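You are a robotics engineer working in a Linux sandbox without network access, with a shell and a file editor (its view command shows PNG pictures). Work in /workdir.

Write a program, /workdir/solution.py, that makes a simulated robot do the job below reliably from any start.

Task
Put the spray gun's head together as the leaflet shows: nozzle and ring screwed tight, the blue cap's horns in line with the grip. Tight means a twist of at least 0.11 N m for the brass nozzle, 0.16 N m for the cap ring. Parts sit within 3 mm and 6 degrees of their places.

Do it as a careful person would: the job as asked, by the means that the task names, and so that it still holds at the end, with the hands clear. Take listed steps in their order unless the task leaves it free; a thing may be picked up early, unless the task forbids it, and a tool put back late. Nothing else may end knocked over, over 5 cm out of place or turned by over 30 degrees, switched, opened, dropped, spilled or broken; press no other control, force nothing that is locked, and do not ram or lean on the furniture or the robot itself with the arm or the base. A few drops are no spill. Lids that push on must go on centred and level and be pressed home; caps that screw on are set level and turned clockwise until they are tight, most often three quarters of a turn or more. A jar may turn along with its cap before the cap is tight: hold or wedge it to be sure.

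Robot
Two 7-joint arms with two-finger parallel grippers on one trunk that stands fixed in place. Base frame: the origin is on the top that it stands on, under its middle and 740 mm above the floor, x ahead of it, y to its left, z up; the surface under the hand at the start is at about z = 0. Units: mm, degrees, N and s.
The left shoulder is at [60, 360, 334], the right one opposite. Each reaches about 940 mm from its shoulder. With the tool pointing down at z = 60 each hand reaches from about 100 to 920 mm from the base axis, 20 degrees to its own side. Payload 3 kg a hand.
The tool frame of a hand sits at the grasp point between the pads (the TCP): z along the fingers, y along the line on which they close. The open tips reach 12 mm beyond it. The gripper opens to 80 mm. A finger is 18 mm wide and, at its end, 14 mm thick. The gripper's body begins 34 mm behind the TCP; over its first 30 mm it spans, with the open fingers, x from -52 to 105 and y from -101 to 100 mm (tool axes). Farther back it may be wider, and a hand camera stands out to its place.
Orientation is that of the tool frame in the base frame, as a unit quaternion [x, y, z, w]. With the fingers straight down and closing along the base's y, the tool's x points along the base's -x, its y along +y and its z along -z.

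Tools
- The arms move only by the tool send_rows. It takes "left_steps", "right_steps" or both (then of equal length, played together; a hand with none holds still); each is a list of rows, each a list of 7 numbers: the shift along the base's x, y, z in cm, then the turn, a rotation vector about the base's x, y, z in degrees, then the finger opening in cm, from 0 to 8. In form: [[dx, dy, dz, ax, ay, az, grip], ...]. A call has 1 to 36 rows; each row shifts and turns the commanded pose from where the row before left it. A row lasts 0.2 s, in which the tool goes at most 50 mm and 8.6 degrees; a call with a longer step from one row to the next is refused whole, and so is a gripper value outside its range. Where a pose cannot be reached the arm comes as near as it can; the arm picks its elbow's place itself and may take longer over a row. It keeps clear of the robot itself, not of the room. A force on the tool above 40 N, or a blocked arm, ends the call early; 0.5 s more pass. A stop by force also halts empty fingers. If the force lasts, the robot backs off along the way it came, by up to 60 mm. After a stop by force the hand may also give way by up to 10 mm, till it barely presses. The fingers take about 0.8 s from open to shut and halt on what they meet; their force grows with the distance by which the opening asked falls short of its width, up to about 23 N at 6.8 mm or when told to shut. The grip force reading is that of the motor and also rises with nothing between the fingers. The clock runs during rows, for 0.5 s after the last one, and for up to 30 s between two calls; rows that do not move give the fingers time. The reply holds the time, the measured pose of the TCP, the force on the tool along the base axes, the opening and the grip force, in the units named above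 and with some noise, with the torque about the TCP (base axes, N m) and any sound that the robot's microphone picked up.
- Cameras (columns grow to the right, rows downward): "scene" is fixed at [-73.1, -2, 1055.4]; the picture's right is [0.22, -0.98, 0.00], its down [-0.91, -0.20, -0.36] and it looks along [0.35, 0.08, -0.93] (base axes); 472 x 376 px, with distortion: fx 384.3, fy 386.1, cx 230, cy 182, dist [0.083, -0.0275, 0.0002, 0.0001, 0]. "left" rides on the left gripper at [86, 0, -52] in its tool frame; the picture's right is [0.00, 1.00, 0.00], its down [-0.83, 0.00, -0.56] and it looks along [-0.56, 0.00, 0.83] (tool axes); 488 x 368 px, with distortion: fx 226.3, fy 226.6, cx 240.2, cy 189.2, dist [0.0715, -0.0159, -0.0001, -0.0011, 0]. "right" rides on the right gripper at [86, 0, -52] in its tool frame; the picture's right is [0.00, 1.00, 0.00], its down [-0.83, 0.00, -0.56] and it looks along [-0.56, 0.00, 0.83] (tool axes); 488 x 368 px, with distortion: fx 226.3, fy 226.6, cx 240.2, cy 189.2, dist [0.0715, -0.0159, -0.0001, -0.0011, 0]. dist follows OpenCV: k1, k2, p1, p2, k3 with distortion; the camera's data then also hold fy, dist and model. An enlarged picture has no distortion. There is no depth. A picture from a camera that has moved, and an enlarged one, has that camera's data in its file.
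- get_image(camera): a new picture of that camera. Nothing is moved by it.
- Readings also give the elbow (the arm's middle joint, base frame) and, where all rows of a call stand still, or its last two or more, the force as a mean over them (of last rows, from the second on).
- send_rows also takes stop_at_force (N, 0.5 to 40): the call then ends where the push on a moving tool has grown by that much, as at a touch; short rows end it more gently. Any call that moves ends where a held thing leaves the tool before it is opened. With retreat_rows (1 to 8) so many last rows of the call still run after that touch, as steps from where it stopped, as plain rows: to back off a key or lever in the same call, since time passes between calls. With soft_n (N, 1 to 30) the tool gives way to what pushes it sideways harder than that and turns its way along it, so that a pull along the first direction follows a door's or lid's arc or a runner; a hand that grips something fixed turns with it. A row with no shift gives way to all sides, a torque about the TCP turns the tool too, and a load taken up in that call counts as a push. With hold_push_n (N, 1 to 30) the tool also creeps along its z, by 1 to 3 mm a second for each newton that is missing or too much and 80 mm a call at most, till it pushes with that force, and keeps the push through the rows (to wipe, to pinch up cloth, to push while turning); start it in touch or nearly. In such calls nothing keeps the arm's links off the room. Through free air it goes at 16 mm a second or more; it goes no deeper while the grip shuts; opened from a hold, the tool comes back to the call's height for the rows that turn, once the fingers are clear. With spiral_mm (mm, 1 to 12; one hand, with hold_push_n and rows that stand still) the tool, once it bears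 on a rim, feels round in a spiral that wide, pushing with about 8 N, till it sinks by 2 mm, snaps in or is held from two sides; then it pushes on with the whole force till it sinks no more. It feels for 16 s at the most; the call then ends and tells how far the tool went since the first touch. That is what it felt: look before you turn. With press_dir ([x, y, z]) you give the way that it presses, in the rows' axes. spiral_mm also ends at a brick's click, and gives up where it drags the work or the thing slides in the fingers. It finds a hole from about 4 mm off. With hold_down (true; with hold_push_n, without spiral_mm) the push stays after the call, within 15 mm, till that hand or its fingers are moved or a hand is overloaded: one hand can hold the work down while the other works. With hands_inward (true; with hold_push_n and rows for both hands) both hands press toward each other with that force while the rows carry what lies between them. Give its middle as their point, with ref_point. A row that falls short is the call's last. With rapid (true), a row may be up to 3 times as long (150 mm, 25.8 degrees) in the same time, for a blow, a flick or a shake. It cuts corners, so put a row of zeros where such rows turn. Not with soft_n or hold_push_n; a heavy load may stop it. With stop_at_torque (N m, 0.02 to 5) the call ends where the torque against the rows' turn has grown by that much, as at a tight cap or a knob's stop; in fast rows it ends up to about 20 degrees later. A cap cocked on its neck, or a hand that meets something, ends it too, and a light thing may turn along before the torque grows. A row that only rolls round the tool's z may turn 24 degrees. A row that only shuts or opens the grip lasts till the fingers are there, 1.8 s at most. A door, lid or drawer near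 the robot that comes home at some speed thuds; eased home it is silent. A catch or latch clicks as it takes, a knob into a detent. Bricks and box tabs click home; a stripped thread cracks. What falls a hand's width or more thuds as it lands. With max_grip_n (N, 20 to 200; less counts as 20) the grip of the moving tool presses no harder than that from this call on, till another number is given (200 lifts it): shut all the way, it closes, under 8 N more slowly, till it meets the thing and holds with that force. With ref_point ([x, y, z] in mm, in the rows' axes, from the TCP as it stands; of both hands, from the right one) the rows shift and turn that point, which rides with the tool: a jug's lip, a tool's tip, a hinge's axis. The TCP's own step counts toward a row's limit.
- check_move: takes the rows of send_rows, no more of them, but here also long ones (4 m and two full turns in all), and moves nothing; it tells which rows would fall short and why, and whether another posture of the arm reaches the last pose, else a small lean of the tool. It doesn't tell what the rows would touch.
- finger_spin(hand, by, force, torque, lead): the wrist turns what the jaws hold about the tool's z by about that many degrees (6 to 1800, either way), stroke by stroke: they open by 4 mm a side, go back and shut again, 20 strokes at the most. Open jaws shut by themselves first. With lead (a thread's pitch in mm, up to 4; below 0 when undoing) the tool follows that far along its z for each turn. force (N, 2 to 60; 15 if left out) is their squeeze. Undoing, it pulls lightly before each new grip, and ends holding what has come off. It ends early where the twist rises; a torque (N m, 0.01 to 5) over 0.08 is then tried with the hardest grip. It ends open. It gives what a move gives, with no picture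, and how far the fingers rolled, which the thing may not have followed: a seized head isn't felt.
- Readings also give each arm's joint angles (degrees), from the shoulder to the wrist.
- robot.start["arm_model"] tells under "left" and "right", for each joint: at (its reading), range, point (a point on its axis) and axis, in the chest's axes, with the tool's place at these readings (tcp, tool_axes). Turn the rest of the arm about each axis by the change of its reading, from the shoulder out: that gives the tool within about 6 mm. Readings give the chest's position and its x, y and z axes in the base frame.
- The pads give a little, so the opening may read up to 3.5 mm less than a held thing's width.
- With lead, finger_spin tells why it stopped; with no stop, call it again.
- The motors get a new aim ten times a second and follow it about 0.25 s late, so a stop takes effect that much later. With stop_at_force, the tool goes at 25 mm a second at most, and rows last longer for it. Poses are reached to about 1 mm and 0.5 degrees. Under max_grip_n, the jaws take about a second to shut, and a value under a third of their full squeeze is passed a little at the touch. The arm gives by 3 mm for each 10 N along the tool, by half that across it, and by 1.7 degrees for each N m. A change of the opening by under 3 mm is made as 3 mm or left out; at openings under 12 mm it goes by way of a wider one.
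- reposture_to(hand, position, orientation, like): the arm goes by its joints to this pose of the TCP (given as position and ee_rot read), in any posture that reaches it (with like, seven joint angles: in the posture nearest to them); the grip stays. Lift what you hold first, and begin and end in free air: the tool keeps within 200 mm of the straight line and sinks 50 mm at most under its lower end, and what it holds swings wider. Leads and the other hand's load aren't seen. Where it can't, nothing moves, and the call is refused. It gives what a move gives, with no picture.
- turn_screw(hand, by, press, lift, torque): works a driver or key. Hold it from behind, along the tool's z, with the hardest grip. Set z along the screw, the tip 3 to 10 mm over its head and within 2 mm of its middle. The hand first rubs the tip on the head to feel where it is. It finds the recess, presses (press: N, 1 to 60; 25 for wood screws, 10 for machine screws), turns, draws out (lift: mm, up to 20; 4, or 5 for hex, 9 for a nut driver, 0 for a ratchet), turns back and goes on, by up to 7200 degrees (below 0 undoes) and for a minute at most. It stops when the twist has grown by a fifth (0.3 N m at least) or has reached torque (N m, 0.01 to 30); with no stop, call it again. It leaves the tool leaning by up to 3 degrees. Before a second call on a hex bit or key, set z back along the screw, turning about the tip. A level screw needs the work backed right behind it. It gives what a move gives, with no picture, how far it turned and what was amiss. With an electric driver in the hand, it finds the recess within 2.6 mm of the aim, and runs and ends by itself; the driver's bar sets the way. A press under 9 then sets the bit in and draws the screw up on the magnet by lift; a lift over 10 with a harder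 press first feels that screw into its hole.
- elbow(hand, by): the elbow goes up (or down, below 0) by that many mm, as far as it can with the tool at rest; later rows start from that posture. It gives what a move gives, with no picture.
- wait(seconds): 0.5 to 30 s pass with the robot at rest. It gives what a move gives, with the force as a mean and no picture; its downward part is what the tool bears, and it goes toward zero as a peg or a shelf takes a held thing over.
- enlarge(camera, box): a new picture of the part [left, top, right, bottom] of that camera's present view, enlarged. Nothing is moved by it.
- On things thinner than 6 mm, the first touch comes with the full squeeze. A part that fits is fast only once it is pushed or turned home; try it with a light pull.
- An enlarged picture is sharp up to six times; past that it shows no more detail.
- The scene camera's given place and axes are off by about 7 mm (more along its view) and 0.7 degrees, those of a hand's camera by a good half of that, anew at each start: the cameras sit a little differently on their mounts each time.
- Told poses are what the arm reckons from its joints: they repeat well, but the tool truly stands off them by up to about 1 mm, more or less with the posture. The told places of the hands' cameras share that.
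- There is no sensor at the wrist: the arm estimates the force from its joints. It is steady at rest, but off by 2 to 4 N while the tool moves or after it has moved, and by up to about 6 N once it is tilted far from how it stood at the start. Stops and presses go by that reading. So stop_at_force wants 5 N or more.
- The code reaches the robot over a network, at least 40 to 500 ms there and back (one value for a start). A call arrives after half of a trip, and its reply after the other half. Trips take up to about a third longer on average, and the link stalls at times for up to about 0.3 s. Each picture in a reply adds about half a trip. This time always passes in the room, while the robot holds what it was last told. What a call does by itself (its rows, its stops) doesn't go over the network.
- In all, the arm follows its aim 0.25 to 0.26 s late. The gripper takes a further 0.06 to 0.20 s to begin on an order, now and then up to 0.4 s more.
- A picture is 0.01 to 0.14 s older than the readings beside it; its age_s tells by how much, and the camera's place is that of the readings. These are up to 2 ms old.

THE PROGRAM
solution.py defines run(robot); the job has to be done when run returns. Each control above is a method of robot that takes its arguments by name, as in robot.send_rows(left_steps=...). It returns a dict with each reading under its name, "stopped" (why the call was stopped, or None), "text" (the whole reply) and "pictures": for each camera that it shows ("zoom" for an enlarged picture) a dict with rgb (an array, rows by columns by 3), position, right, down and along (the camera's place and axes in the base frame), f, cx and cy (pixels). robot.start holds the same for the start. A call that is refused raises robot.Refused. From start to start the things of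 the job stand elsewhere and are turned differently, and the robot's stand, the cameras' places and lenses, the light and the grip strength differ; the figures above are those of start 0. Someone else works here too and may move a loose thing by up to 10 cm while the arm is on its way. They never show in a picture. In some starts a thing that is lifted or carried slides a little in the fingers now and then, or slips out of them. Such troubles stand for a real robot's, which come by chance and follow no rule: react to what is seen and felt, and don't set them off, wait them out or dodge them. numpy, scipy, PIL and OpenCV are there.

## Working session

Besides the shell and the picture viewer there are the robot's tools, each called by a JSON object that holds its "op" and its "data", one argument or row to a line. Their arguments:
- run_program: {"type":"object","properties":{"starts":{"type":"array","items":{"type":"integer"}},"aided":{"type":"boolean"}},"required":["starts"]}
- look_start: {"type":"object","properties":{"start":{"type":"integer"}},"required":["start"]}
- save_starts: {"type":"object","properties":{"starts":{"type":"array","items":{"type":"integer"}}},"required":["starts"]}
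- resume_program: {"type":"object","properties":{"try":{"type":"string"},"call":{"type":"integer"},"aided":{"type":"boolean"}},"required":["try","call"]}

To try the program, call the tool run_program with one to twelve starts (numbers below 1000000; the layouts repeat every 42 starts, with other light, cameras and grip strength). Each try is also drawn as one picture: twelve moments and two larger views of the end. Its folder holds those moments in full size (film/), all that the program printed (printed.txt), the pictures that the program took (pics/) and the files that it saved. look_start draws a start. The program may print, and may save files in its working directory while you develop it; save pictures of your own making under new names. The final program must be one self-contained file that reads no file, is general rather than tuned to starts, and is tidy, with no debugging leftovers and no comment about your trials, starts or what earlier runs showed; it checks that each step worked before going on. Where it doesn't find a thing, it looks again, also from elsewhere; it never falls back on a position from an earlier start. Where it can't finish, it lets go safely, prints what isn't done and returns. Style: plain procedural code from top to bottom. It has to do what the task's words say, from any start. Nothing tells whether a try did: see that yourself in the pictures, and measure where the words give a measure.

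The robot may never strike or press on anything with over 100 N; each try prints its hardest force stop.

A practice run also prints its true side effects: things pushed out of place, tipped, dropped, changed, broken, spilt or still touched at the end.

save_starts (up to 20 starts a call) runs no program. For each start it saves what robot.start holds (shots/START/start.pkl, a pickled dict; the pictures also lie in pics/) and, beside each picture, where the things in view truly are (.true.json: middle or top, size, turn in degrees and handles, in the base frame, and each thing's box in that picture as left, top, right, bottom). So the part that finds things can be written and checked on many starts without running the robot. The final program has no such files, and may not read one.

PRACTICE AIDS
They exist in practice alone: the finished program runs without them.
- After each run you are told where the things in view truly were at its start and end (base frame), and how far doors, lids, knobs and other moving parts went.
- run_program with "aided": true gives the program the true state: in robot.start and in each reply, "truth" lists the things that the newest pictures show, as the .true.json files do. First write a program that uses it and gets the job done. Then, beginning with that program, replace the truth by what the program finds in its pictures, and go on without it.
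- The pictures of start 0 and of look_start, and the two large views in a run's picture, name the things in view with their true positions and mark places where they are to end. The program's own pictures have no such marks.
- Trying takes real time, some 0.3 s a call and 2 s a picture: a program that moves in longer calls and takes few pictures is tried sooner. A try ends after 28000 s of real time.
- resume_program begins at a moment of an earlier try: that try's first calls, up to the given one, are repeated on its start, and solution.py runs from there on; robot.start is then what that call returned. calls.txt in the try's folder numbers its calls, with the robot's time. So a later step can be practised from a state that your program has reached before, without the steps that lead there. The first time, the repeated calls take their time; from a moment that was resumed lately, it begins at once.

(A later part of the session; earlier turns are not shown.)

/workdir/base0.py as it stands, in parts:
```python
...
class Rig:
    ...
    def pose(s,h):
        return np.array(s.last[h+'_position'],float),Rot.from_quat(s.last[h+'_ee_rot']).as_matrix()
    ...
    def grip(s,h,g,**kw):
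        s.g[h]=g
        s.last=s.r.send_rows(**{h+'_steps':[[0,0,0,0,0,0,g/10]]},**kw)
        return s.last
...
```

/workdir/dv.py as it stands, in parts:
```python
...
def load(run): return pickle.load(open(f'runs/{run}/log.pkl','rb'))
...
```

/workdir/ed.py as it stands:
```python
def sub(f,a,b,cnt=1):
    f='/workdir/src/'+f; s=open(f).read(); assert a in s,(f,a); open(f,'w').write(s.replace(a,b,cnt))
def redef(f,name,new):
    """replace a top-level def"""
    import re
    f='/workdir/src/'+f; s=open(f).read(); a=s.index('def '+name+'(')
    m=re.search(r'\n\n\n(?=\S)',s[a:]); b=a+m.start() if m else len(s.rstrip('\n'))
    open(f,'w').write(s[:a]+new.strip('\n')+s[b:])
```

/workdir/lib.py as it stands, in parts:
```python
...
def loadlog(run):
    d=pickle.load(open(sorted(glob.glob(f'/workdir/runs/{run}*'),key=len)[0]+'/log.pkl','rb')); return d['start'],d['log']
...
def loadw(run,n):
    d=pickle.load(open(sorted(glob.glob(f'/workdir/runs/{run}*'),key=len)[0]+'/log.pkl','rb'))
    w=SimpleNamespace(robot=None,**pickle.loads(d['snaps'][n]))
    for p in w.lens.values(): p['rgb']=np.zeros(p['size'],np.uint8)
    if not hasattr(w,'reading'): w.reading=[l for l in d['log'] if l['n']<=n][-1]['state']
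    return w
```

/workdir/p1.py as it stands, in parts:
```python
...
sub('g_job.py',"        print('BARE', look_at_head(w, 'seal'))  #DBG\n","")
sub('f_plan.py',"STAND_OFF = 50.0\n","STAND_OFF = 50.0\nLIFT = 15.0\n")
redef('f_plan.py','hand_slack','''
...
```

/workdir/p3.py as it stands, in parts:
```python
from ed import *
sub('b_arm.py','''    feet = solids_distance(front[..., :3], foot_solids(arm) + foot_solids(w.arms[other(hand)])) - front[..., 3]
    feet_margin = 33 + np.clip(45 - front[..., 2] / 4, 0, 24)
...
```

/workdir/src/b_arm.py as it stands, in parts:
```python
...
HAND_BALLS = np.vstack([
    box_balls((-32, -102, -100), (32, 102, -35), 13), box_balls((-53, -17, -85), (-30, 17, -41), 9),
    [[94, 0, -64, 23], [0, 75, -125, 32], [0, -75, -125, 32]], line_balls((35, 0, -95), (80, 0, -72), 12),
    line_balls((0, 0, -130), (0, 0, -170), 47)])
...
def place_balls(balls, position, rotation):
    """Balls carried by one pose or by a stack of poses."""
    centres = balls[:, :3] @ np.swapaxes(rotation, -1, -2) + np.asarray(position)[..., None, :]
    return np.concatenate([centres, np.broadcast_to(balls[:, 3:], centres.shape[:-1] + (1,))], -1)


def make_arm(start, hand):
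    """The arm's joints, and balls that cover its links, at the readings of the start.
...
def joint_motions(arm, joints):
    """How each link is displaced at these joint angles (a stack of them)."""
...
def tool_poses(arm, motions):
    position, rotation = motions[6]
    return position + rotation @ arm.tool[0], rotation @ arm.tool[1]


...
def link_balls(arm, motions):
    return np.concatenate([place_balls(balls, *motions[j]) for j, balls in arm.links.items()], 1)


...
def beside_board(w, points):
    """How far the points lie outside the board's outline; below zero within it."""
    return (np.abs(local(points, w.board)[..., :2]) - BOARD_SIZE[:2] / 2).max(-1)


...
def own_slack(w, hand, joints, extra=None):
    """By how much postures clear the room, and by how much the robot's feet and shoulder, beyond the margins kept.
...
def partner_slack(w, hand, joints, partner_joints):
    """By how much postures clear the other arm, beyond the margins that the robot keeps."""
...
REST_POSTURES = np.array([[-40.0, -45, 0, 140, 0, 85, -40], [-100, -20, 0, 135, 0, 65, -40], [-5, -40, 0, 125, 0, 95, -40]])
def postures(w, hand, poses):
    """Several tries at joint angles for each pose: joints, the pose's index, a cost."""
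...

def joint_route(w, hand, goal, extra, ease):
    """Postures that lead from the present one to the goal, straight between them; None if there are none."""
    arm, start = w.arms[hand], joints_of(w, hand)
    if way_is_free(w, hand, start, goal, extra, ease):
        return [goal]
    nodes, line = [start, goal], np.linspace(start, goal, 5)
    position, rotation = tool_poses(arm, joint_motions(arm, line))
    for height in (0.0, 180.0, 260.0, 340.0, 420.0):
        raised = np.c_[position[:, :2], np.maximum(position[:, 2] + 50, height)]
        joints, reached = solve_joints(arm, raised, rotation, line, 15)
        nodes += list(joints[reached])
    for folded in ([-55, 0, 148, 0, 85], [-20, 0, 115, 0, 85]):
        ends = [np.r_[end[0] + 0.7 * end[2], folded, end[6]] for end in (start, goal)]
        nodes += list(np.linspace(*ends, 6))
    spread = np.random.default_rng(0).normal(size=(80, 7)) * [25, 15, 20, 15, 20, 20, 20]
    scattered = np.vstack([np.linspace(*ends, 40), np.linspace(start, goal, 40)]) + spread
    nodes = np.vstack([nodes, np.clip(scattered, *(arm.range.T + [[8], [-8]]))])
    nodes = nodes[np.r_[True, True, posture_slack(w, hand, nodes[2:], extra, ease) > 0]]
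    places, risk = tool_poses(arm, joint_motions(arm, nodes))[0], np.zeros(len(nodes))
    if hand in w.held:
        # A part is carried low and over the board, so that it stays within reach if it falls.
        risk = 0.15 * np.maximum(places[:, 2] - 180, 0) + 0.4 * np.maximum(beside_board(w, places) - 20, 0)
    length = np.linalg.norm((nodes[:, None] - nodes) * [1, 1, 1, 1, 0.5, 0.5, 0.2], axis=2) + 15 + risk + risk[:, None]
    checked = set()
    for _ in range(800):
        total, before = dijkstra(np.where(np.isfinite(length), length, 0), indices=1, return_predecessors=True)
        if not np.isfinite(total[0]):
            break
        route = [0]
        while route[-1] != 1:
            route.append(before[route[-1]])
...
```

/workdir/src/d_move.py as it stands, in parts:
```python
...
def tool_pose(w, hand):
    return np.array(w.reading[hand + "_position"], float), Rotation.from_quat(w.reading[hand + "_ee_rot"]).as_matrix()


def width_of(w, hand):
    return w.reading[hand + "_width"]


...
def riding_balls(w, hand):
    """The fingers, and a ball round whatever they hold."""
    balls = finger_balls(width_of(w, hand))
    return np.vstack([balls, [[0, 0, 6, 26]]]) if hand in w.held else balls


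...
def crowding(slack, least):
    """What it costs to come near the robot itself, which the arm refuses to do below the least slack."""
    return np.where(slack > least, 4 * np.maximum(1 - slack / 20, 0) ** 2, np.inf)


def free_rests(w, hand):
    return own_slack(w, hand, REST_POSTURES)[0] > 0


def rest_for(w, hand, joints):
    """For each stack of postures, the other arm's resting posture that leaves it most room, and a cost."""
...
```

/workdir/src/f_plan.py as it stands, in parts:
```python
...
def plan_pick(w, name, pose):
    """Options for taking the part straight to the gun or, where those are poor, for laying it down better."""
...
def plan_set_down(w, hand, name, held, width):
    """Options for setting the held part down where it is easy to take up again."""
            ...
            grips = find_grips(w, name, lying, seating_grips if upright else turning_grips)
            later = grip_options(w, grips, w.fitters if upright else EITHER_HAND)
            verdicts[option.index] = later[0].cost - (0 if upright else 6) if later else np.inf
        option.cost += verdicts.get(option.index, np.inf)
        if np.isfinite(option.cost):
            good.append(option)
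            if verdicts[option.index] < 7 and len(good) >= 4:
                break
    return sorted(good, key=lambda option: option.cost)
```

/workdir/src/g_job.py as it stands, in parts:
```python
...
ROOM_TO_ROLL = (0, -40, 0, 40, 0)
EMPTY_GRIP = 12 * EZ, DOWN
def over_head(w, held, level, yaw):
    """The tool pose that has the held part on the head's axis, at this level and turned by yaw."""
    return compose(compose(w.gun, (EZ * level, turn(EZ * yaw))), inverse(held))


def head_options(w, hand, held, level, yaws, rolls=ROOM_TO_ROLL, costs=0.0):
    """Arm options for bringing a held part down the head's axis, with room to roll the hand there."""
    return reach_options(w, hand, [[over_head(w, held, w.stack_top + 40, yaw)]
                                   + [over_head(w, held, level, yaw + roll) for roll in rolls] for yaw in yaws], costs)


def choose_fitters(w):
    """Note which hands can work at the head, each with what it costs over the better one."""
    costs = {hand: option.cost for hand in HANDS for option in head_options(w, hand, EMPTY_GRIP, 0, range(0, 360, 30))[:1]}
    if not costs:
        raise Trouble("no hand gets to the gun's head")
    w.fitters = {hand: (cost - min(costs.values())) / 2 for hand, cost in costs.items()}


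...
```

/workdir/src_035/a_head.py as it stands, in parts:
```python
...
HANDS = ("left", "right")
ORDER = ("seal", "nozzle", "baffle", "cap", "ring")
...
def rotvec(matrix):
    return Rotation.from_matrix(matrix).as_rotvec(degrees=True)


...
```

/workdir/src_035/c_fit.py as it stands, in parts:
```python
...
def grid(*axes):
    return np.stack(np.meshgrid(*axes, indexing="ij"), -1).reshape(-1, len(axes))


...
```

```bash
cd /workdir; python3 - <<'EOF'
from ed import *
sub('b_arm.py','''    for height in (0.0, 180.0, 260.0, 340.0, 420.0):
        raised = np.c_[position[:, :2], np.maximum(position[:, 2] + 50, height)]
''','''    detours = [(0, 0, height) for height in (0, 130, 180, 260, 340, 420)] + [(x, y, 0) for x, y in grid([-70, 70], [-70, 70])]
    for *aside, height in detours:
        raised = np.c_[position[:, :2] + aside, np.maximum(position[:, 2] + 40, height)]
''')
sub('b_arm.py','''    places, risk = tool_poses(arm, joint_motions(arm, nodes))[0], np.zeros(len(nodes))
    if hand in w.held:
        # A part is carried low and over the board, so that it stays within reach if it falls.
        risk = 0.15 * np.maximum(places[:, 2] - 180, 0) + 0.4 * np.maximum(beside_board(w, places) - 20, 0)
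''','''    risk = 20 * drop_risk(w, hand, nodes) if hand in w.held else np.zeros(len(nodes))
''')
sub('b_arm.py','''def joint_route(''','''def drop_risk(w, hand, joints):
    """What it costs to carry a part high or far off the board, from where it might fall out of reach."""
    places = tool_poses(w.arms[hand], joint_motions(w.arms[hand], joints))[0]
    return np.maximum(places[:, 2] - 110, 0) / 60 + np.maximum(beside_board(w, places) - 50, 0) / 50


def joint_route(''')
sub('f_plan.py','''                break
    return sorted(good, key=lambda option: option.cost)
''','''                break
    good.sort(key=lambda option: option.cost)
    best = np.inf
    for option in good:
        route = option.cost < min(best, good[0].cost + 8) and joint_route(w, hand, option.joints, riding_balls(w, hand), 0)
        option.cost += 1.5 * drop_risk(w, hand, np.array(route)).max() if route else 8
        best = min(best, option.cost)
    return good
''')
EOF
cat > t34.py <<'EOF'
from t8 import *
for run,n in (('036_start100',81),('036_start101',79),('036_start103',56),('036_start105',124),('036_start109',148),('036_start104',119),('035_start58',65),('036_start106',0),('036_start107',0)):
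    d=pickle.load(open(f'runs/{run}/log.pkl','rb'))
    if not n: n=[k for k in d['snaps'] if pickle.loads(d['snaps'][k])['held']][0]
    w=loadw(run,n); hand=list(w.held)[0]; name=next(x for x in ORDER if x not in w.seated); t=time.time()
    opts=sorted(plan_set_down(w,hand,name,w.held[hand],width_of(w,hand)),key=lambda o:o.cost); print('==',run,hand,tool_pose(w,hand)[0],len(opts),'%.1fs'%(time.time()-t))
    for o in opts[:3]:
        r=joint_route(w,hand,o.joints,riding_balls(w,hand),0)
        print('  %.1f'%o.cost,o.pose[0].round(),o.joints.round(),r and tool_poses(w.arms[hand],joint_motions(w.arms[hand],np.array(r)))[0].round().tolist())
EOF
python3 t34.py
```

```text
== 036_start100 right [154.2 120.   77.2] 5 4.4s
  19.7 [155.  47.  15.] [ 79.  31.   1. 119.  -8.  75.  -5.] [[191.0, -72.0, 344.0], [155.0, 47.0, 65.0]]
  19.9 [155.  47.  15.] [ 93.  32. -13. 119.  -1.  75. -10.] [[179.0, -66.0, 344.0], [155.0, 47.0, 65.0]]
  21.3 [ 385. -112.   24.] [ 17.  22.   7. 135.  39.  60.  24.] [[230.0, 65.0, 340.0], [411.0, -121.0, 111.0], [385.0, -112.0, 74.0]]
== 036_start101 left [ 295.4 -237.3   89.4] 4 5.1s
  22.7 [462. 273.  15.] [ 15.  30. -12. 123.  30.  75.  11.] [[265.0, 114.0, 324.0], [392.0, 343.0, 105.0], [462.0, 273.0, 65.0]]
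  23.0 [462. 273.  15.] [ -2.  29.   4. 124.  23.  71.  16.] [[367.0, 282.0, 344.0], [462.0, 273.0, 65.0]]
  23.2 [459. 276.  15.] [-11.  24.   8. 135.  42.  60.  23.] [[371.0, 301.0, 344.0], [459.0, 276.0, 65.0]]
== 036_start103 right [164.9  68.1  67.1] 4 3.3s
  9.8 [261. 193.  26.] [  42.   44.   27.   98.   -2.   66. -143.] [[127.0, 60.0, 97.0], [261.0, 193.0, 76.0]]
  10.0 [261. 193.  26.] [  61.   40.    5.   97.   14.   67. -153.] [[109.0, 29.0, 104.0], [261.0, 193.0, 76.0]]
  10.0 [309. 195.  26.] [  61.   47.    5.   85.   -1.   77. -174.] [[124.0, 36.0, 107.0], [336.0, 100.0, 111.0], [309.0, 195.0, 76.0]]
== 036_start105 right [120.3 118.8  77.9] 23 8.3s
  16.9 [155.  38.  15.] [ 93.  33. -13. 118.  -1.  77. -10.] [[201.0, -27.0, 200.0], [155.0, 38.0, 65.0]]
  20.3 [155.  38.  15.] [ 79.  32.   1. 118.  -8.  78.  -5.] [[183.0, -68.0, 344.0], [155.0, 38.0, 65.0]]
  21.0 [155.  38.  15.] [ 54.  35.  26. 117. -20.  81.   6.] [[204.0, -78.0, 344.0], [155.0, 38.0, 65.0]]
== 036_start109 left [ 235.6 -244.9   86. ] 5 3.2s
  17.7 [154. -37.  16.] [ 79.  32.   1. 118.  -8.  78.  -5.] [[306.0, -175.0, 126.0], [169.0, -129.0, 105.0], [156.0, -75.0, 93.0], [154.0, -37.0, 66.0]]
  23.0 [ 401. -216.   25.] [ 70.  63.  -1.  61. -34.  91. -40.] [[482.0, -271.0, 364.0], [401.0, -216.0, 75.0]]
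  23.4 [154. -37.  16.] [ 93.  32. -13. 118.  -1.  77. -10.] [[188.0, 70.0, 344.0], [154.0, -37.0, 66.0]]
== 036_start104 left [ 366.5 -207.7   86.1] 4 1.7s
  7.7 [ 374. -213.   24.] [ 73.  47.  -1.  91. -51.  66. -46.] [[422.0, -281.0, 105.0], [374.0, -213.0, 74.0]]
  16.2 [ 374. -213.   24.] [ 61.  48.  14.  91. -61.  73. -42.] [[413.0, -280.0, 97.0], [419.0, -278.0, 91.0], [374.0, -213.0, 74.0]]
  16.7 [ 374. -213.   24.] [ 90.  49. -22.  93. -36.  59. -53.] [[432.0, -280.0, 108.0], [374.0, -213.0, 74.0]]
== 035_start58 right [199.4 170.1  85.3] 5 4.7s
  16.9 [154.  40.  18.] [ 79.  32.   1. 118.  -8.  78.  -5.] [[130.0, 100.0, 126.0], [154.0, 40.0, 68.0]]
  17.8 [154.  40.  18.] [ 54.  35.  26. 117. -20.  81.   6.] [[200.0, 170.0, 180.0], [154.0, 40.0, 68.0]]
  18.0 [154.  40.  18.] [ 93.  32. -13. 118.  -1.  78. -10.] [[220.0, 139.0, 130.0], [208.0, -31.0, 200.0], [154.0, 40.0, 68.0]]
== 036_start106 right [182.8 -51.8  77.9] 4 3.3s
  14.4 [310. 241.  26.] [  43.   55.   28.   77.   -7.   76. -142.] [[183.0, -52.0, 180.0], [240.0, 171.0, 116.0], [310.0, 241.0, 76.0]]
  16.0 [310. 241.  26.] [  59.   52.    5.   77.   11.   76. -152.] [[300.0, 107.0, 260.0], [382.0, 99.0, 114.0], [310.0, 241.0, 76.0]]
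  22.5 [ 360. -184.   26.] [  28.    9.   -4.  152.   36.   43. -158.] [[245.0, -94.0, 260.0], [384.0, -234.0, 110.0], [360.0, -184.0, 76.0]]
== 036_start107 right [184.6  43.3  68.6] 4 3.0s
  10.3 [314. 244.  24.] [  59.   52.    5.   77.   11.   75. -151.] [[168.0, 86.0, 106.0], [273.0, 204.0, 130.0], [314.0, 244.0, 74.0]]
  10.3 [315. 240.  24.] [  57.   45.    6.   90.   22.   60. -133.] [[185.0, 44.0, 109.0], [202.0, 96.0, 130.0], [315.0, 240.0, 74.0]]
  20.2 [155.  99.  15.] [  67.   28.   12.  122.  -12.   58. -181.] [[171.0, 71.0, 105.0], [155.0, 99.0, 65.0]]
```

```bash
cd /workdir; cat > t35.py <<'EOF'
from t8 import *
def world(run):
    start,log=loadlog(run); l=[l for l in log if l['gun']][0]
    w=SimpleNamespace(robot=None,reading=l['state'],arms={h:make_arm(start,h) for h in HANDS},board=l['board'],gun=l['gun'],leaflet=l['leaflet'],stack_top=27.,stack_radius=6.,parts={},seated={},held={},failures=[],fitters={},mount=l['mount'])
    return w
if __name__=='__main__':
  for run in ('036_start108','029_start24'):
    w=world(run); print(run,'gun',w.gun[0],rotvec(w.gun[1]),'board',w.board[0],'leaflet',w.leaflet[0],rotvec(w.leaflet[1]),'feet',[a.foot for a in w.arms.values()])
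    for hand in HANDS:
        yaws=range(0,360,30)
        for rolls in (ROOM_TO_ROLL,(0,-20,0,20,0),(0,)):
            o=head_options(w,hand,EMPTY_GRIP,0,yaws,rolls); print(hand,rolls,len(o),[(yaws[x.index],round(x.cost,1),x.joints.round().astype(int).tolist()) for x in o[:3]])
        poses=[over_head(w,EMPTY_GRIP,0,y) for y in yaws]
        j,ow,c=postures(w,hand,poses); room,own=own_slack(w,hand,j); rest,rc=rest_for(w,hand,j[:,None])
        for k in np.argsort(-np.minimum(room,own))[:8]: print('   ',yaws[ow[k]],j[k].round(),'c %.1f room %.0f own %.0f rest %.1f'%(c[k],room[k],own[k],rc[k]))
EOF
python3 t35.py
```

```text
036_start108 gun [ 259.2  -354.89  149.22] [0.   0.   0.02] board [ 278.07 -351.92    4.5 ] leaflet [ 463.07 -347.92    0.  ] [-0.24 27.    0.98] feet [array([ 60.06, 360.02,   0.  ]), array([  60.34, -359.98,    0.  ])]
left (0, -40, 0, 40, 0) 0 []
left (0, -20, 0, 20, 0) 0 []
left (0,) 3 [(60, np.float64(33.4), [34, 69, 77, 69, -66, 86, -200]), (60, np.float64(34.9), [35, 66, 73, 69, -62, 84, -201]), (60, np.float64(36.7), [36, 64, 69, 70, -58, 82, -202])]
    180 [ 39.  62.  57.  73. -52.  71. -83.] c 1.8 room 112 own 47 rest inf
    150 [  38.   64.   60.   73.  -54.   73. -112.] c 1.9 room 112 own 45 rest inf
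    210 [ 40.  60.  54.  73. -48.  70. -54.] c 1.7 room 112 own 45 rest inf
    150 [  47.   54.   41.   74.  -36.   65. -119.] c 1.3 room 112 own 37 rest inf
    180 [ 50.  52.  36.  75. -31.  63. -91.] c 1.1 room 112 own 34 rest inf
    210 [ 54.  50.  30.  75. -25.  62. -63.] c 0.9 room 112 own 30 rest inf
    150 [  59.   48.   22.   75.  -18.   60. -127.] c 0.7 room 110 own 25 rest inf
    180 [ 62.  47.  18.  75. -15.  60. -98.] c 0.5 room 100 own 23 rest inf
right (0, -40, 0, 40, 0) 0 []
right (0, -20, 0, 20, 0) 0 []
right (0,) 0 []
029_start24 gun [ 259.72 -355.05  149.22] [0.   0.   0.15] board [ 278.21 -351.34    4.5 ] leaflet [ 463.21 -351.34    0.  ] [-0.35 27.    1.47] feet [array([ 59.76, 360.12,   0.  ]), array([  60.04, -359.88,    0.  ])]
left (0, -40, 0, 40, 0) 0 []
left (0, -20, 0, 20, 0) 0 []
left (0,) 3 [(60, np.float64(32.8), [34, 69, 77, 69, -66, 86, -200]), (60, np.float64(34.3), [35, 66, 73, 69, -61, 84, -201]), (60, np.float64(36.1), [36, 64, 69, 69, -58, 82, -202])]
    180 [ 39.  62.  57.  73. -51.  71. -83.] c 1.8 room 112 own 48 rest inf
    150 [  38.   64.   60.   72.  -54.   73. -112.] c 1.9 room 112 own 46 rest inf
    210 [ 40.  60.  54.  73. -48.  70. -54.] c 1.7 room 112 own 46 rest inf
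    150 [  47.   54.   41.   74.  -36.   65. -119.] c 1.3 room 112 own 38 rest inf
    180 [ 50.  52.  36.  74. -31.  63. -91.] c 1.1 room 112 own 34 rest inf
    210 [ 54.  50.  30.  75. -25.  62. -63.] c 0.9 room 112 own 30 rest inf
    150 [  59.   48.   22.   75.  -18.   60. -126.] c 0.7 room 109 own 25 rest inf
    180 [ 62.  47.  18.  75. -15.  60. -98.] c 0.5 room 100 own 23 rest inf
right (0, -40, 0, 40, 0) 0 []
right (0, -20, 0, 20, 0) 0 []
right (0,) 0 []
```

```bash
cd /workdir; grep "finger \|repost r" runs/029_start24/dbg.txt | sed -E 's/ F\[[^]]*\] T\[[^]]*\]//' | cut -c1-190 | tail -12; diff <(sed -n '/def partner_slack/,/^def posture_slack/p' src_029/b_arm.py) <(sed -n '/def partner_slack/,/^def posture_slack/p' src/b_arm.py); diff <(sed -n '/def crowding/,/^def rise/p' src_029/d_move.py) <(sed -n '/def crowding/,/^def rise/p' src/d_move.py); cat > t36.py <<'EOF'
from t35 import *
w=world('036_start108')
print(free_rests(w,'right'),own_slack(w,'right',REST_POSTURES))
poses=[over_head(w,EMPTY_GRIP,0,y) for y in range(0,360,30)]
j,ow,c=postures(w,'left',poses)
for r in REST_POSTURES: print(r,np.sort(partner_slack(w,'left',j,r))[::-1][:40:3].round())
EOF
python3 t36.py
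```

```text
  [260] 696.8 repost r  p[478.4, -21.0, 67.1] w43.8/39.8 q[36, 27, 4, 124, -8, 37, -15] dq0  
  [267] 710.2 repost r  p[477.9, -21.1, 260.1] w58.8/0.0 q[33, 6, 7, 120, -4, 60, -18] dq0  
  [268] 712.5 repost r  p[497.3, -366.1, 388.6] w58.8/0.1 q[-3, -19, 3, 130, -2, 72, -29] dq0  
  [269] 714.7 repost r  p[299.2, -561.2, 457.1] w58.8/0.2 q[-41, -45, 0, 140, 0, 85, -40] dq1  
  [279] 735.7 repost r  p[382.6, -388.2, 538.2] w58.8/0.0 q[-4, -40, 0, 125, 0, 95, -40] dq1  
  [294] 829.3 finger l {'by': 1800, 'force': 15, 'torque': 0.19, 'lead': 1.5} p[259.6, -355.0, 165.1] w67.0/0.0 q[44, 56, 46, 74, -40, 66, -188]  ['fingers rolled: 640.0', 'strokes: 8']
  [300] 906.2 finger l {'by': 1800, 'force': 15, 'torque': 0.19, 'lead': 1.5} p[258.9, -355.0, 165.0] w66.5/0.0 q[45, 55, 44, 74, -38, 67, -189]  ['fingers rolled: 420.0', 'strokes: 7']
  [306] 935.2 finger l {'by': 1800, 'force': 15, 'torque': 0.19, 'lead': 1.5} p[259.4, -355.1, 163.7] w64.2/0.0 q[49, 52, 37, 74, -31, 64, -140] the twist at the wrist rose to the torque ask
  [312] 956.9 finger l {'by': 60, 'force': 15, 'torque': 0.27, 'lead': 1.5} p[258.8, -354.6, 164.2] w65.2/0.1 q[49, 52, 37, 74, -32, 64, -144] the twist at the wrist rose to the torque asked
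  [321] 995.6 finger l {'by': -120, 'force': 15, 'torque': 0.54, 'lead': -1.5} p[259.4, -355.3, 164.3] w65.5/0.0 q[50, 52, 36, 74, -30, 64, -134]  ['fingers rolled: -120.0', 'strokes: 2']
  [336] 1041.9 finger l {'by': 1800, 'force': 15, 'torque': 0.19, 'lead': 1.5} p[259.1, -355.6, 163.5] w66.5/0.0 q[46, 55, 43, 73, -38, 66, -187] the twist at the wrist rose to the torque as
  [342] 1071.1 finger l {'by': 60, 'force': 15, 'torque': 0.27, 'lead': 1.5} p[259.0, -355.2, 164.1] w66.1/0.1 q[49, 52, 38, 74, -32, 65, -149] the twist at the wrist rose to the torque aske
6c6
<     balls[1][0, :len(w.arms[hand].links[1]), 3] += 30
---
>     balls[1][0, :len(w.arms[hand].links[1]), 3] += 15
1,3c1,3
< def crowding(slack):
<     """What it costs to come near the robot itself, which the arm refuses to do from some point on."""
<     return np.where(slack > -30, 4 * np.maximum(1 - slack / 20, 0) ** 2, np.inf)
---
> def crowding(slack, least):
>     """What it costs to come near the robot itself, which the arm refuses to do below the least slack."""
>     return np.where(slack > least, 4 * np.maximum(1 - slack / 20, 0) ** 2, np.inf)
15c15
<     cost = cost[:, None] + crowding(slack)
---
>     cost = cost[:, None] + crowding(slack, -30)
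[ True  True  True] (array([123.86, 127.33, 152.41]), array([192.03, 267.27, 253.06]))
[-40. -45.   0. 140.   0.  85. -40.] [ -51.  -58.  -64.  -68.  -73.  -80.  -85.  -90.  -93.  -97. -101. -103. -106. -108.]
[-100.  -20.    0.  135.    0.   65.  -40.] [-33. -35. -41. -50. -54. -56. -62. -66. -70. -75. -76. -79. -84. -89.]
[ -5. -40.   0. 125.   0.  95. -40.] [-26. -33. -39. -42. -47. -53. -58. -62. -65. -68. -70. -72. -74. -76.]
```

```bash
cd /workdir; diff src_029/b_arm.py src/b_arm.py | head -120; cat > t36.py <<'EOF'
from t35 import *
w=world('036_start108')
def balls(h,q):
    arm=w.arms[h]; m=joint_motions(arm,np.array([q],float)); return np.concatenate([link_balls(arm,m),place_balls(HAND_BALLS[::3],*tool_poses(arm,m))],1)[0]
lab=sum([[k]*len(v) for k,v in w.arms['left'].links.items()],[])+[7]*99
for q in ([44, 56, 46, 74, -40, 66, -188],[49, 52, 37, 74, -31, 64, -140],[49,52,37,74,-31,64,-90],[39,62,57,73,-52,71,-83]):
  for r in REST_POSTURES:
    a,b=balls('left',q),balls('right',r); D=np.linalg.norm(a[:,None,:3]-b[:,:3],axis=2)-a[:,3:]-b[:,3]; i,j=np.unravel_index(D.argmin(),D.shape)
    print(q,r,partner_slack(w,'left',np.array([q],float),r).round(),D.min().round(),lab[i],a[i].round(),lab[j],b[j].round())
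EOF
python3 t36.py
```

```text
21a22,24
> # The room round the hand that the robot keeps free of its own feet.
> GUARD_BALLS = np.array([(x, side * y, z, radius) for side in (1, -1) for x, y, z, radius in (
>     (0, 81, -51, 47), (0, 25, -65, 50), (-11, 83, -111, 40), (100, 7, -63, 33), (0, 0, -140, 65), (-55, 16, -44, 21))], float)
49c52
<     aside = axis[5]
---
>     aside = -np.sign(shoulder[1]) * axis[5]
221,222c224,225
<     room = [ground_gap(w, links) - 20, gun_gap(w, links) - 15, room_gap(w, links) - 12, room_gap(w, body) - 6]
<     room += [np.abs(joints - blocked)[:, :4].max(1) - 10 for blocked in arm.blocked]
---
>     room = [ground_gap(w, links) - 20, gun_gap(w, links) - 15, room_gap(w, links) - 12, room_gap(w, body) - 8]
>     room += [np.abs(joints - blocked)[:, :4].max(1) - 15 for blocked in arm.blocked]
227,229c230,234
<     feet = foot_solids(arm) + foot_solids(w.arms[other(hand)])
<     return np.min(room, 0), np.minimum((solids_distance(front[..., :3], feet) - front[..., 3]).min(-1) - 35,
<                                        balls_gap(front, links[:, :len(arm.links[1])]) - 25)
---
>     guard, own = place_balls(GUARD_BALLS, *tool), [balls_gap(front, links[:, :len(arm.links[1])]) - 28]
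>     for each in w.arms.values():
>         own += [(solids_distance(front[..., :3], foot_solids(each)) - front[..., 3]).min(-1) - 33,
>                 (rod_distance(guard[..., :3], each.foot, each.foot + 140 * EZ, 80) - guard[..., 3]).min(-1) - 9]
>     return np.min(room, 0), np.min(own, 0)
237c242
<     balls[1][0, :len(w.arms[hand].links[1]), 3] += 30
---
>     balls[1][0, :len(w.arms[hand].links[1]), 3] += 15
271c276
<     straight = np.clip(1 - joints[:, 5] / 25, 0, 1) + np.clip((72 - joints[:, 3]) / 20, 0, 2) ** 2
---
>     straight = np.clip(1 - joints[:, 5] / 25, 0, 2) + np.clip((72 - joints[:, 3]) / 20, 0, 2) ** 2
276,281c281,295
<     count = int(np.abs(b - a).max() / 2.5) + 2
<     slack = posture_slack(w, hand, np.linspace(a, b, count), extra, ease)
<     # An end that lies inside the margins may be left, as long as the way only gets freer from there.
<     way = np.abs(b - a).max() * np.linspace(0, 1, count)
<     needed = np.minimum(0, np.minimum(slack[0] - 2 + 0.3 * way, slack[-1] - 2 + 0.3 * way[::-1]))
<     return bool(np.all(slack >= needed))
---
>     """Whether the straight way between two postures keeps the margins; it is tried in long steps first."""
>     for step in (25, 2.5):
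>         count = int(np.abs(b - a).max() / step) + 2
>         slack = posture_slack(w, hand, np.linspace(a, b, count), extra, ease)
>         # An end that lies inside the margins may be left, as long as the way only gets freer from there.
>         way = np.abs(b - a).max() * np.linspace(0, 1, count)
>         if np.any(slack < np.minimum(0, np.minimum(slack[0] - 2 + 0.3 * way, slack[-1] - 2 + 0.3 * way[::-1]))):
>             return False
>     return True
> 
> 
> def drop_risk(w, hand, joints):
>     """What it costs to carry a part high or far off the board, from where it might fall out of reach."""
>     places = tool_poses(w.arms[hand], joint_motions(w.arms[hand], joints))[0]
>     return np.maximum(places[:, 2] - 110, 0) / 60 + np.maximum(beside_board(w, places) - 50, 0) / 50
291,292c305,307
<     for height in (0.0, 180.0, 260.0, 340.0, 420.0):
<         raised = np.c_[position[:, :2], np.maximum(position[:, 2] + 50, height)]
---
>     detours = [(0, 0, height) for height in (0, 130, 180, 260, 340, 420)] + [(x, y, 0) for x, y in grid([-70, 70], [-70, 70])]
>     for *aside, height in detours:
>         raised = np.c_[position[:, :2] + aside, np.maximum(position[:, 2] + 40, height)]
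296c311,312
<         nodes += [np.r_[end[0] + 0.7 * end[2], folded, end[6]] for end in (start, goal)]
---
>         ends = [np.r_[end[0] + 0.7 * end[2], folded, end[6]] for end in (start, goal)]
>         nodes += list(np.linspace(*ends, 6))
298c314
<     scattered = np.vstack([np.linspace(nodes[-2], nodes[-1], 40), np.linspace(start, goal, 40)]) + spread
---
>     scattered = np.vstack([np.linspace(*ends, 40), np.linspace(start, goal, 40)]) + spread
301,302c317,318
<     high = np.maximum(tool_poses(arm, joint_motions(arm, nodes))[0][:, 2] - 250, 0) * (0.15 if hand in w.held else 0)
<     length = np.linalg.norm((nodes[:, None] - nodes) * [1, 1, 1, 1, 0.5, 0.5, 0.2], axis=2) + 15 + high + high[:, None]
---
>     risk = 20 * drop_risk(w, hand, nodes) if hand in w.held else np.zeros(len(nodes))
>     length = np.linalg.norm((nodes[:, None] - nodes) * [1, 1, 1, 1, 0.5, 0.5, 0.2], axis=2) + 15 + risk + risk[:, None]
304c320
<     for _ in range(200):
---
>     for _ in range(800):
[44, 56, 46, 74, -40, 66, -188] [-40. -45.   0. 140.   0.  85. -40.] [-66.] -6.0 4 [ 180. -262.  368.   42.] 1 [ 102. -310.  334.   62.]
[44, 56, 46, 74, -40, 66, -188] [-100.  -20.    0.  135.    0.   65.  -40.] [-70.] -10.0 7 [ 186. -341.  287.   32.] 1 [ 124. -371.  334.   62.]
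[44, 56, 46, 74, -40, 66, -188] [ -5. -40.   0. 125.   0.  95. -40.] [-41.] 19.0 4 [ 180. -262.  368.   42.] 1 [  66. -295.  334.   62.]
[49, 52, 37, 74, -31, 64, -140] [-40. -45.   0. 140.   0.  85. -40.] [-69.] -9.0 4 [ 178. -269.  374.   42.] 1 [ 102. -310.  334.   62.]
[49, 52, 37, 74, -31, 64, -140] [-100.  -20.    0.  135.    0.   65.  -40.] [-55.] 5.0 7 [ 208. -404.  292.   32.] 1 [ 124. -371.  334.   62.]
[49, 52, 37, 74, -31, 64, -140] [ -5. -40.   0. 125.   0.  95. -40.] [-42.] 18.0 4 [ 178. -269.  374.   42.] 1 [  66. -295.  334.   62.]
[49, 52, 37, 74, -31, 64, -90] [-40. -45.   0. 140.   0.  85. -40.] [-69.] -9.0 4 [ 178. -269.  374.   42.] 1 [ 102. -310.  334.   62.]
[49, 52, 37, 74, -31, 64, -90] [-100.  -20.    0.  135.    0.   65.  -40.] [-41.] 19.0 4 [ 178. -269.  374.   42.] 1 [ 124. -371.  334.   62.]
[49, 52, 37, 74, -31, 64, -90] [ -5. -40.   0. 125.   0.  95. -40.] [-42.] 18.0 4 [ 178. -269.  374.   42.] 1 [  66. -295.  334.   62.]
[39, 62, 57, 73, -52, 71, -83] [-40. -45.   0. 140.   0.  85. -40.] [-61.] -1.0 4 [ 184. -257.  367.   42.] 1 [ 102. -310.  334.   62.]
[39, 62, 57, 73, -52, 71, -83] [-100.  -20.    0.  135.    0.   65.  -40.] [-35.] 25.0 5 [ 258. -355.  351.   48.] 1 [ 124. -371.  334.   62.]
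[39, 62, 57, 73, -52, 71, -83] [ -5. -40.   0. 125.   0.  95. -40.] [-36.] 24.0 4 [ 184. -257.  367.   42.] 1 [  66. -295.  334.   62.]
```

```bash
cd /workdir; python3 - <<'EOF'
from ed import *
sub('d_move.py','crowding(slack, -30)','crowding(slack, -48)')
EOF
cat > t37.py <<'EOF'
from t35 import *
import sys
best={}
for d in sorted(glob.glob('runs/02[89]_*')+glob.glob('runs/03*_*')): best[int(d.split('start')[1])%42]=d[5:]
for k in sorted(best)[int(sys.argv[1])::2]:
    run=best[k]
    try: w=world(run)
    except Exception as e: print(k,run,'ERR',e); continue
    w.arms={h:make_arm(loadlog(run)[0],h) for h in HANDS}
    log=loadlog(run)[1]; w.parts={}
    for l in log:
        for n,p in (l['parts'] or {}).items(): w.parts.setdefault(n,p)
    c={h:[round(o.cost) for o in head_options(w,h,EMPTY_GRIP,0,range(0,360,30))[:1]] for h in HANDS}
    choose_fitters(w); s=''
    for n in ORDER:
        if n in w.parts:
            o=plan_pick(w,n,w.parts.pop(n)); s+=f" {n[:3]}:{o[0].hand[0]}{o[0].grip.family.__name__[0]}{o[0].cost:.0f}" if o else f' {n}:NONE'
    print(k,run,w.gun[0][:2].round(),c,s,flush=True)
EOF
export OMP_NUM_THREADS=1; (python3 t37.py 0 > a.txt & python3 t37.py 1 > b.txt; wait); sort -n a.txt b.txt
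```

```text
2 035_start44 [258.  45.] {'left': [6], 'right': [1]}  sea:rs16 noz:lt28 baf:rt14 cap:lt20 rin:ls7
4 035_start46 [309.  94.] {'left': [6], 'right': [1]}  sea:rs19 noz:lt15 baf:rs6 cap:ls7 rin:rs14
5 030_start5 [312.  -5.] {'left': [3], 'right': [1]}  sea:rs4 noz:rt18 baf:rs3 cap:rs7 rin:ls5
6 029_start6 [211.  -7.] {'left': [5], 'right': [4]}  sea:rs6 noz:rt31 baf:rt16 cap:rs9 rin:ls6
7 029_start7 [310.  -5.] {'left': [3], 'right': [1]}  sea:rs4 noz:lt34 baf:rs6 cap:rt18 rin:rs2
8 030_start8 [309.  -5.] {'left': [1], 'right': [3]}  sea:rs9 noz:lt26 baf:rs7 cap:ls5 rin:ls2
9 034_start9 [310.  -4.] {'left': [3], 'right': [1]}  sea:rs2 noz:lt18 baf:rs3 cap:ls6 rin:ls8
10 029_start10 [310.  -4.] {'left': [3], 'right': [1]}  sea:rs5 noz:lt29 baf:rs6 cap:ls6 rin:ls5
11 035_start53 [261. -54.] {'left': [1], 'right': [6]}  sea:rs7 noz:lt20 baf:rt14 cap:ls8 rin:ls13
12 030_start12 [312.  -4.] {'left': [3], 'right': [1]}  sea:rs4 noz:lc31 baf:rs2 cap:rs3 rin:ls8
13 030_start13 [310.  -4.] {'left': [3], 'right': [1]}  sea:rs2 noz:rt15 baf:rs4 cap:ls4 rin:lt12
14 030_start14 [ 312. -106.] {'left': [1], 'right': [7]}  sea:rs8 noz:lt23 baf:rs8 cap:ls7 rin:ls7
15 030_start15 [309.  -5.] {'left': [3], 'right': [1]}  sea:rs3 noz:lt24 baf:rs10 cap:ls9 rin:ls10
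16 036_start100 [310.  96.] {'left': [7], 'right': [1]}  sea:rs11 noz:rt27 baf:lt14 cap:ls7 rin:rt12
17 036_start101 [258.  -6.] {'left': [4], 'right': [2]}  sea:rs4 noz:lt29 baf:rs3 cap:ls4 rin:ls8
18 036_start102 [309.  -4.] {'left': [3], 'right': [1]}  sea:rs8 noz:rt22 baf:rs10 cap:rt25 rin:ls6
19 036_start103 [311. -55.] {'left': [3], 'right': [3]}  sea:rs5 noz:rt26 baf:ls7 cap:rs3 rin:rt11
20 036_start104 [311.  -6.] {'left': [2], 'right': [3]}  sea:rs6 noz:lt29 baf:rs7 cap:ls2 rin:ls8
21 036_start105 [310. 146.] {'left': [9], 'right': [1]}  sea:rt54 noz:rt27 baf:lt16 cap:ls9 rin:rs4
22 036_start106 [309.  -5.] {'left': [3], 'right': [1]}  sea:rs7 nozzle:NONE baf:rt12 cap:ls5 rin:ls5
23 036_start107 [309.  -5.] {'left': [3], 'right': [1]}  sea:rs4 noz:rt30 baf:rt14 cap:ls5 rin:rs3
24 036_start108 [ 259. -355.] {'left': [38], 'right': []}  sea:lt16 noz:lt32 baf:ls13 cap:rt10
25 036_start109 [310.  -4.] {'left': [3], 'right': [1]}  sea:rs3 noz:lt19 baf:rt12 cap:ls7 rin:rt14
26 036_start110 [261.  44.] {'left': [6], 'right': [1]}  sea:rs8 noz:lt30 baf:rs3 cap:rs6 rin:rs13
27 036_start111 [309.  96.] {'left': [7], 'right': [1]}  sea:rs5 noz:rc31 baf:rs3 cap:rs3 rin:ls7
28 034_start28 [309.  46.] {'left': [4], 'right': [1]}  sea:rs8 noz:rt31 baf:rs4 cap:rs6 rin:rs5
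29 034_start29 [259.  44.] {'left': [6], 'right': [1]}  sea:rs10 noz:lc31 baf:rs5 cap:rs2 rin:ls6
30 029_start30 [309.  -5.] {'left': [3], 'right': [1]}  sea:rs7 noz:lc35 baf:rs3 cap:ls5 rin:rs11
31 029_start31 [261.  -6.] {'left': [2], 'right': [4]}  sea:rt17 noz:lc33 baf:rs8 cap:ls2 rin:ls8
32 034_start32 [310.  96.] {'left': [6], 'right': [1]}  sea:rt14 noz:lt15 baf:rs7 cap:ls6 rin:rs5
33 028_start33 [310.  95.] {'left': [6], 'right': [1]}  sea:rt18 noz:rt16 baf:rt14 cap:ls13 rin:ls7
34 034_start34 [309.  94.] {'left': [6], 'right': [1]}  sea:rs4 noz:lc34 baf:rs10 cap:rt12 rin:ls8
35 029_start35 [310.  -4.] {'left': [2], 'right': [3]}  sea:rs6 noz:lt28 baf:ls7 cap:lt12 rin:ls2
36 035_start36 [311.  -5.] {'left': [2], 'right': [3]}  sea:rs10 noz:lt22 baf:rs5 cap:ls2 rin:lt11
37 035_start37 [309. -55.] {'left': [1], 'right': [4]}  sea:ls12 noz:lt28 baf:ls6 cap:ls5 rin:ls10
38 035_start38 [310.  46.] {'left': [4], 'right': [1]}  sea:rs5 noz:rt28 baf:rt16 cap:ls5 rin:ls6
39 035_start39 [260.  -4.] {'left': [2], 'right': [4]}  sea:ls10 noz:lt27 baf:ls5 cap:ls9 rin:ls2
40 035_start40 [310.  44.] {'left': [3], 'right': [2]}  sea:rs6 noz:lt27 baf:rs11 cap:ls2 rin:ls3
41 029_start41 [210.  -5.] {'left': [5], 'right': [3]}  sea:rs19 noz:lc34 baf:rs5 cap:ls5 rin:ls16
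```

```bash
cd /workdir && ls && cat mk.sh && wc -l src/*.py && cat sm.py
```

```text
__pycache__
a.txt
am.py
b.txt
bad1.pkl
bad2.pkl
base0.py
devhead.py
dv.py
e.py
e0.py
e1.py
e10.py
e11.py
e12.py
e13.py
e14.py
e2.py
e3.py
e4.py
e5.py
e6.py
e7.py
e8.py
e9.py
ed.py
ex0.py
heldA.pkl
heldB.pkl
lg.sh
lib.py
mc.py
mc1.txt
mc2.py
mcA.txt
mcB.txt
mk.sh
mont.py
mount0.pkl
p1.py
p2.py
p3.py
p4.py
pads.pkl
pics
probe.png
probeS.pkl
rec.pkl
res.pkl
runs
shots
sm.py
snap.py
solution.py
src
src_029
src_034
src_035
src_old1
start0
t1.py
t10.py
t11.py
t12.py
t13.py
t14.py
t15.py
t16.py
t17.py
t18.py
t19.py
t2.py
t20.py
t21.py
t22.py
t23.py
t24.py
t25.py
t26.py
t27.py
t28.py
t29.py
t3.py
t30.py
t31.py
t32.py
t33.py
t34.py
t35.py
t36.py
t37.py
t4.py
t5.py
t6.py
t7.py
t8.py
t9.py
tab.py
tr.py
v.png
v1.py
v10.py
v11.py
v12.py
v13.py
v14.py
v15.py
v16.py
v17.py
v18.py
v19.py
v2.py
v20.py
v21.py
v22.py
v23.py
v3.py
v4.py
v5.py
v6.py
v7.py
v8.py
v9.py
#!/bin/bash
# usage: mk.sh experiment.py  -> dev solution
cd /workdir; cat src/[a-y]_*.py > solution.py; echo "VERBOSE=${2:-True}" >> solution.py; cat $1 >> solution.py; cat devhead.py >> solution.py; python3 -m py_compile solution.py
    83 src/a_head.py
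   335 src/b_arm.py
   288 src/c_fit.py
   289 src/d_move.py
   435 src/e_look.py
   252 src/f_plan.py
   427 src/g_job.py
  2109 total
import sys,glob,re
for d in sorted(glob.glob(f'/workdir/runs/{sys.argv[1]}_*'),key=lambda s:int(s.split('start')[-1])):
    try: L=open(d+'/dbg.txt').read().split('\n')
    except FileNotFoundError: L=open(d+'/printed.txt').read().split('\n')
    out=[];n=''
    for l in L:
        m=re.match(r'\s+\[(\d+)\]',l)
        if m: n=m.group(1)
        if l.startswith('GRIP'): p=l.split(); out.append(p[1][:3]+p[2][0].upper()+('' if p[3]=='True' else '*'))
        elif 'Beginning' in l or l.startswith('Stopping'): out.append(f'<{n} '+l.replace('. Beginning again.','')+'>')
        elif l.startswith('   refused'): out.append(f'({n} '+re.sub(r'\s+',' ',l.strip()).replace('.','')+')')
        elif l.startswith('NO ROUTE'): out.append(f'({n} NOROUTE)')
        elif l.startswith('HORN'): out.append('h%.1f'%float(l.split()[1]))
        elif 'leant' in l or 'blocked' in l or 'passed its limit' in l: out.append(f'!!{n}')
        elif m and re.search(r'sound|heard|thud|crack|click|slid|left the',l): out.append(f'[{n} '+l[l.index(' q[')+30:][:110]+']')
        elif 'finger ' in l and 'rolled' in l: out.append('s'+re.search(r"rolled: ([-\d]+)",l).group(1)+('t' if 'twist at' in l else ''))
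        elif 'spiral' in l: out.append('@')
        elif l.startswith('The head is'): out.append('OK')
        elif 'Error' in l: out.append(l)
    print(d.split('_start')[-1]+':',' '.join(out))
```

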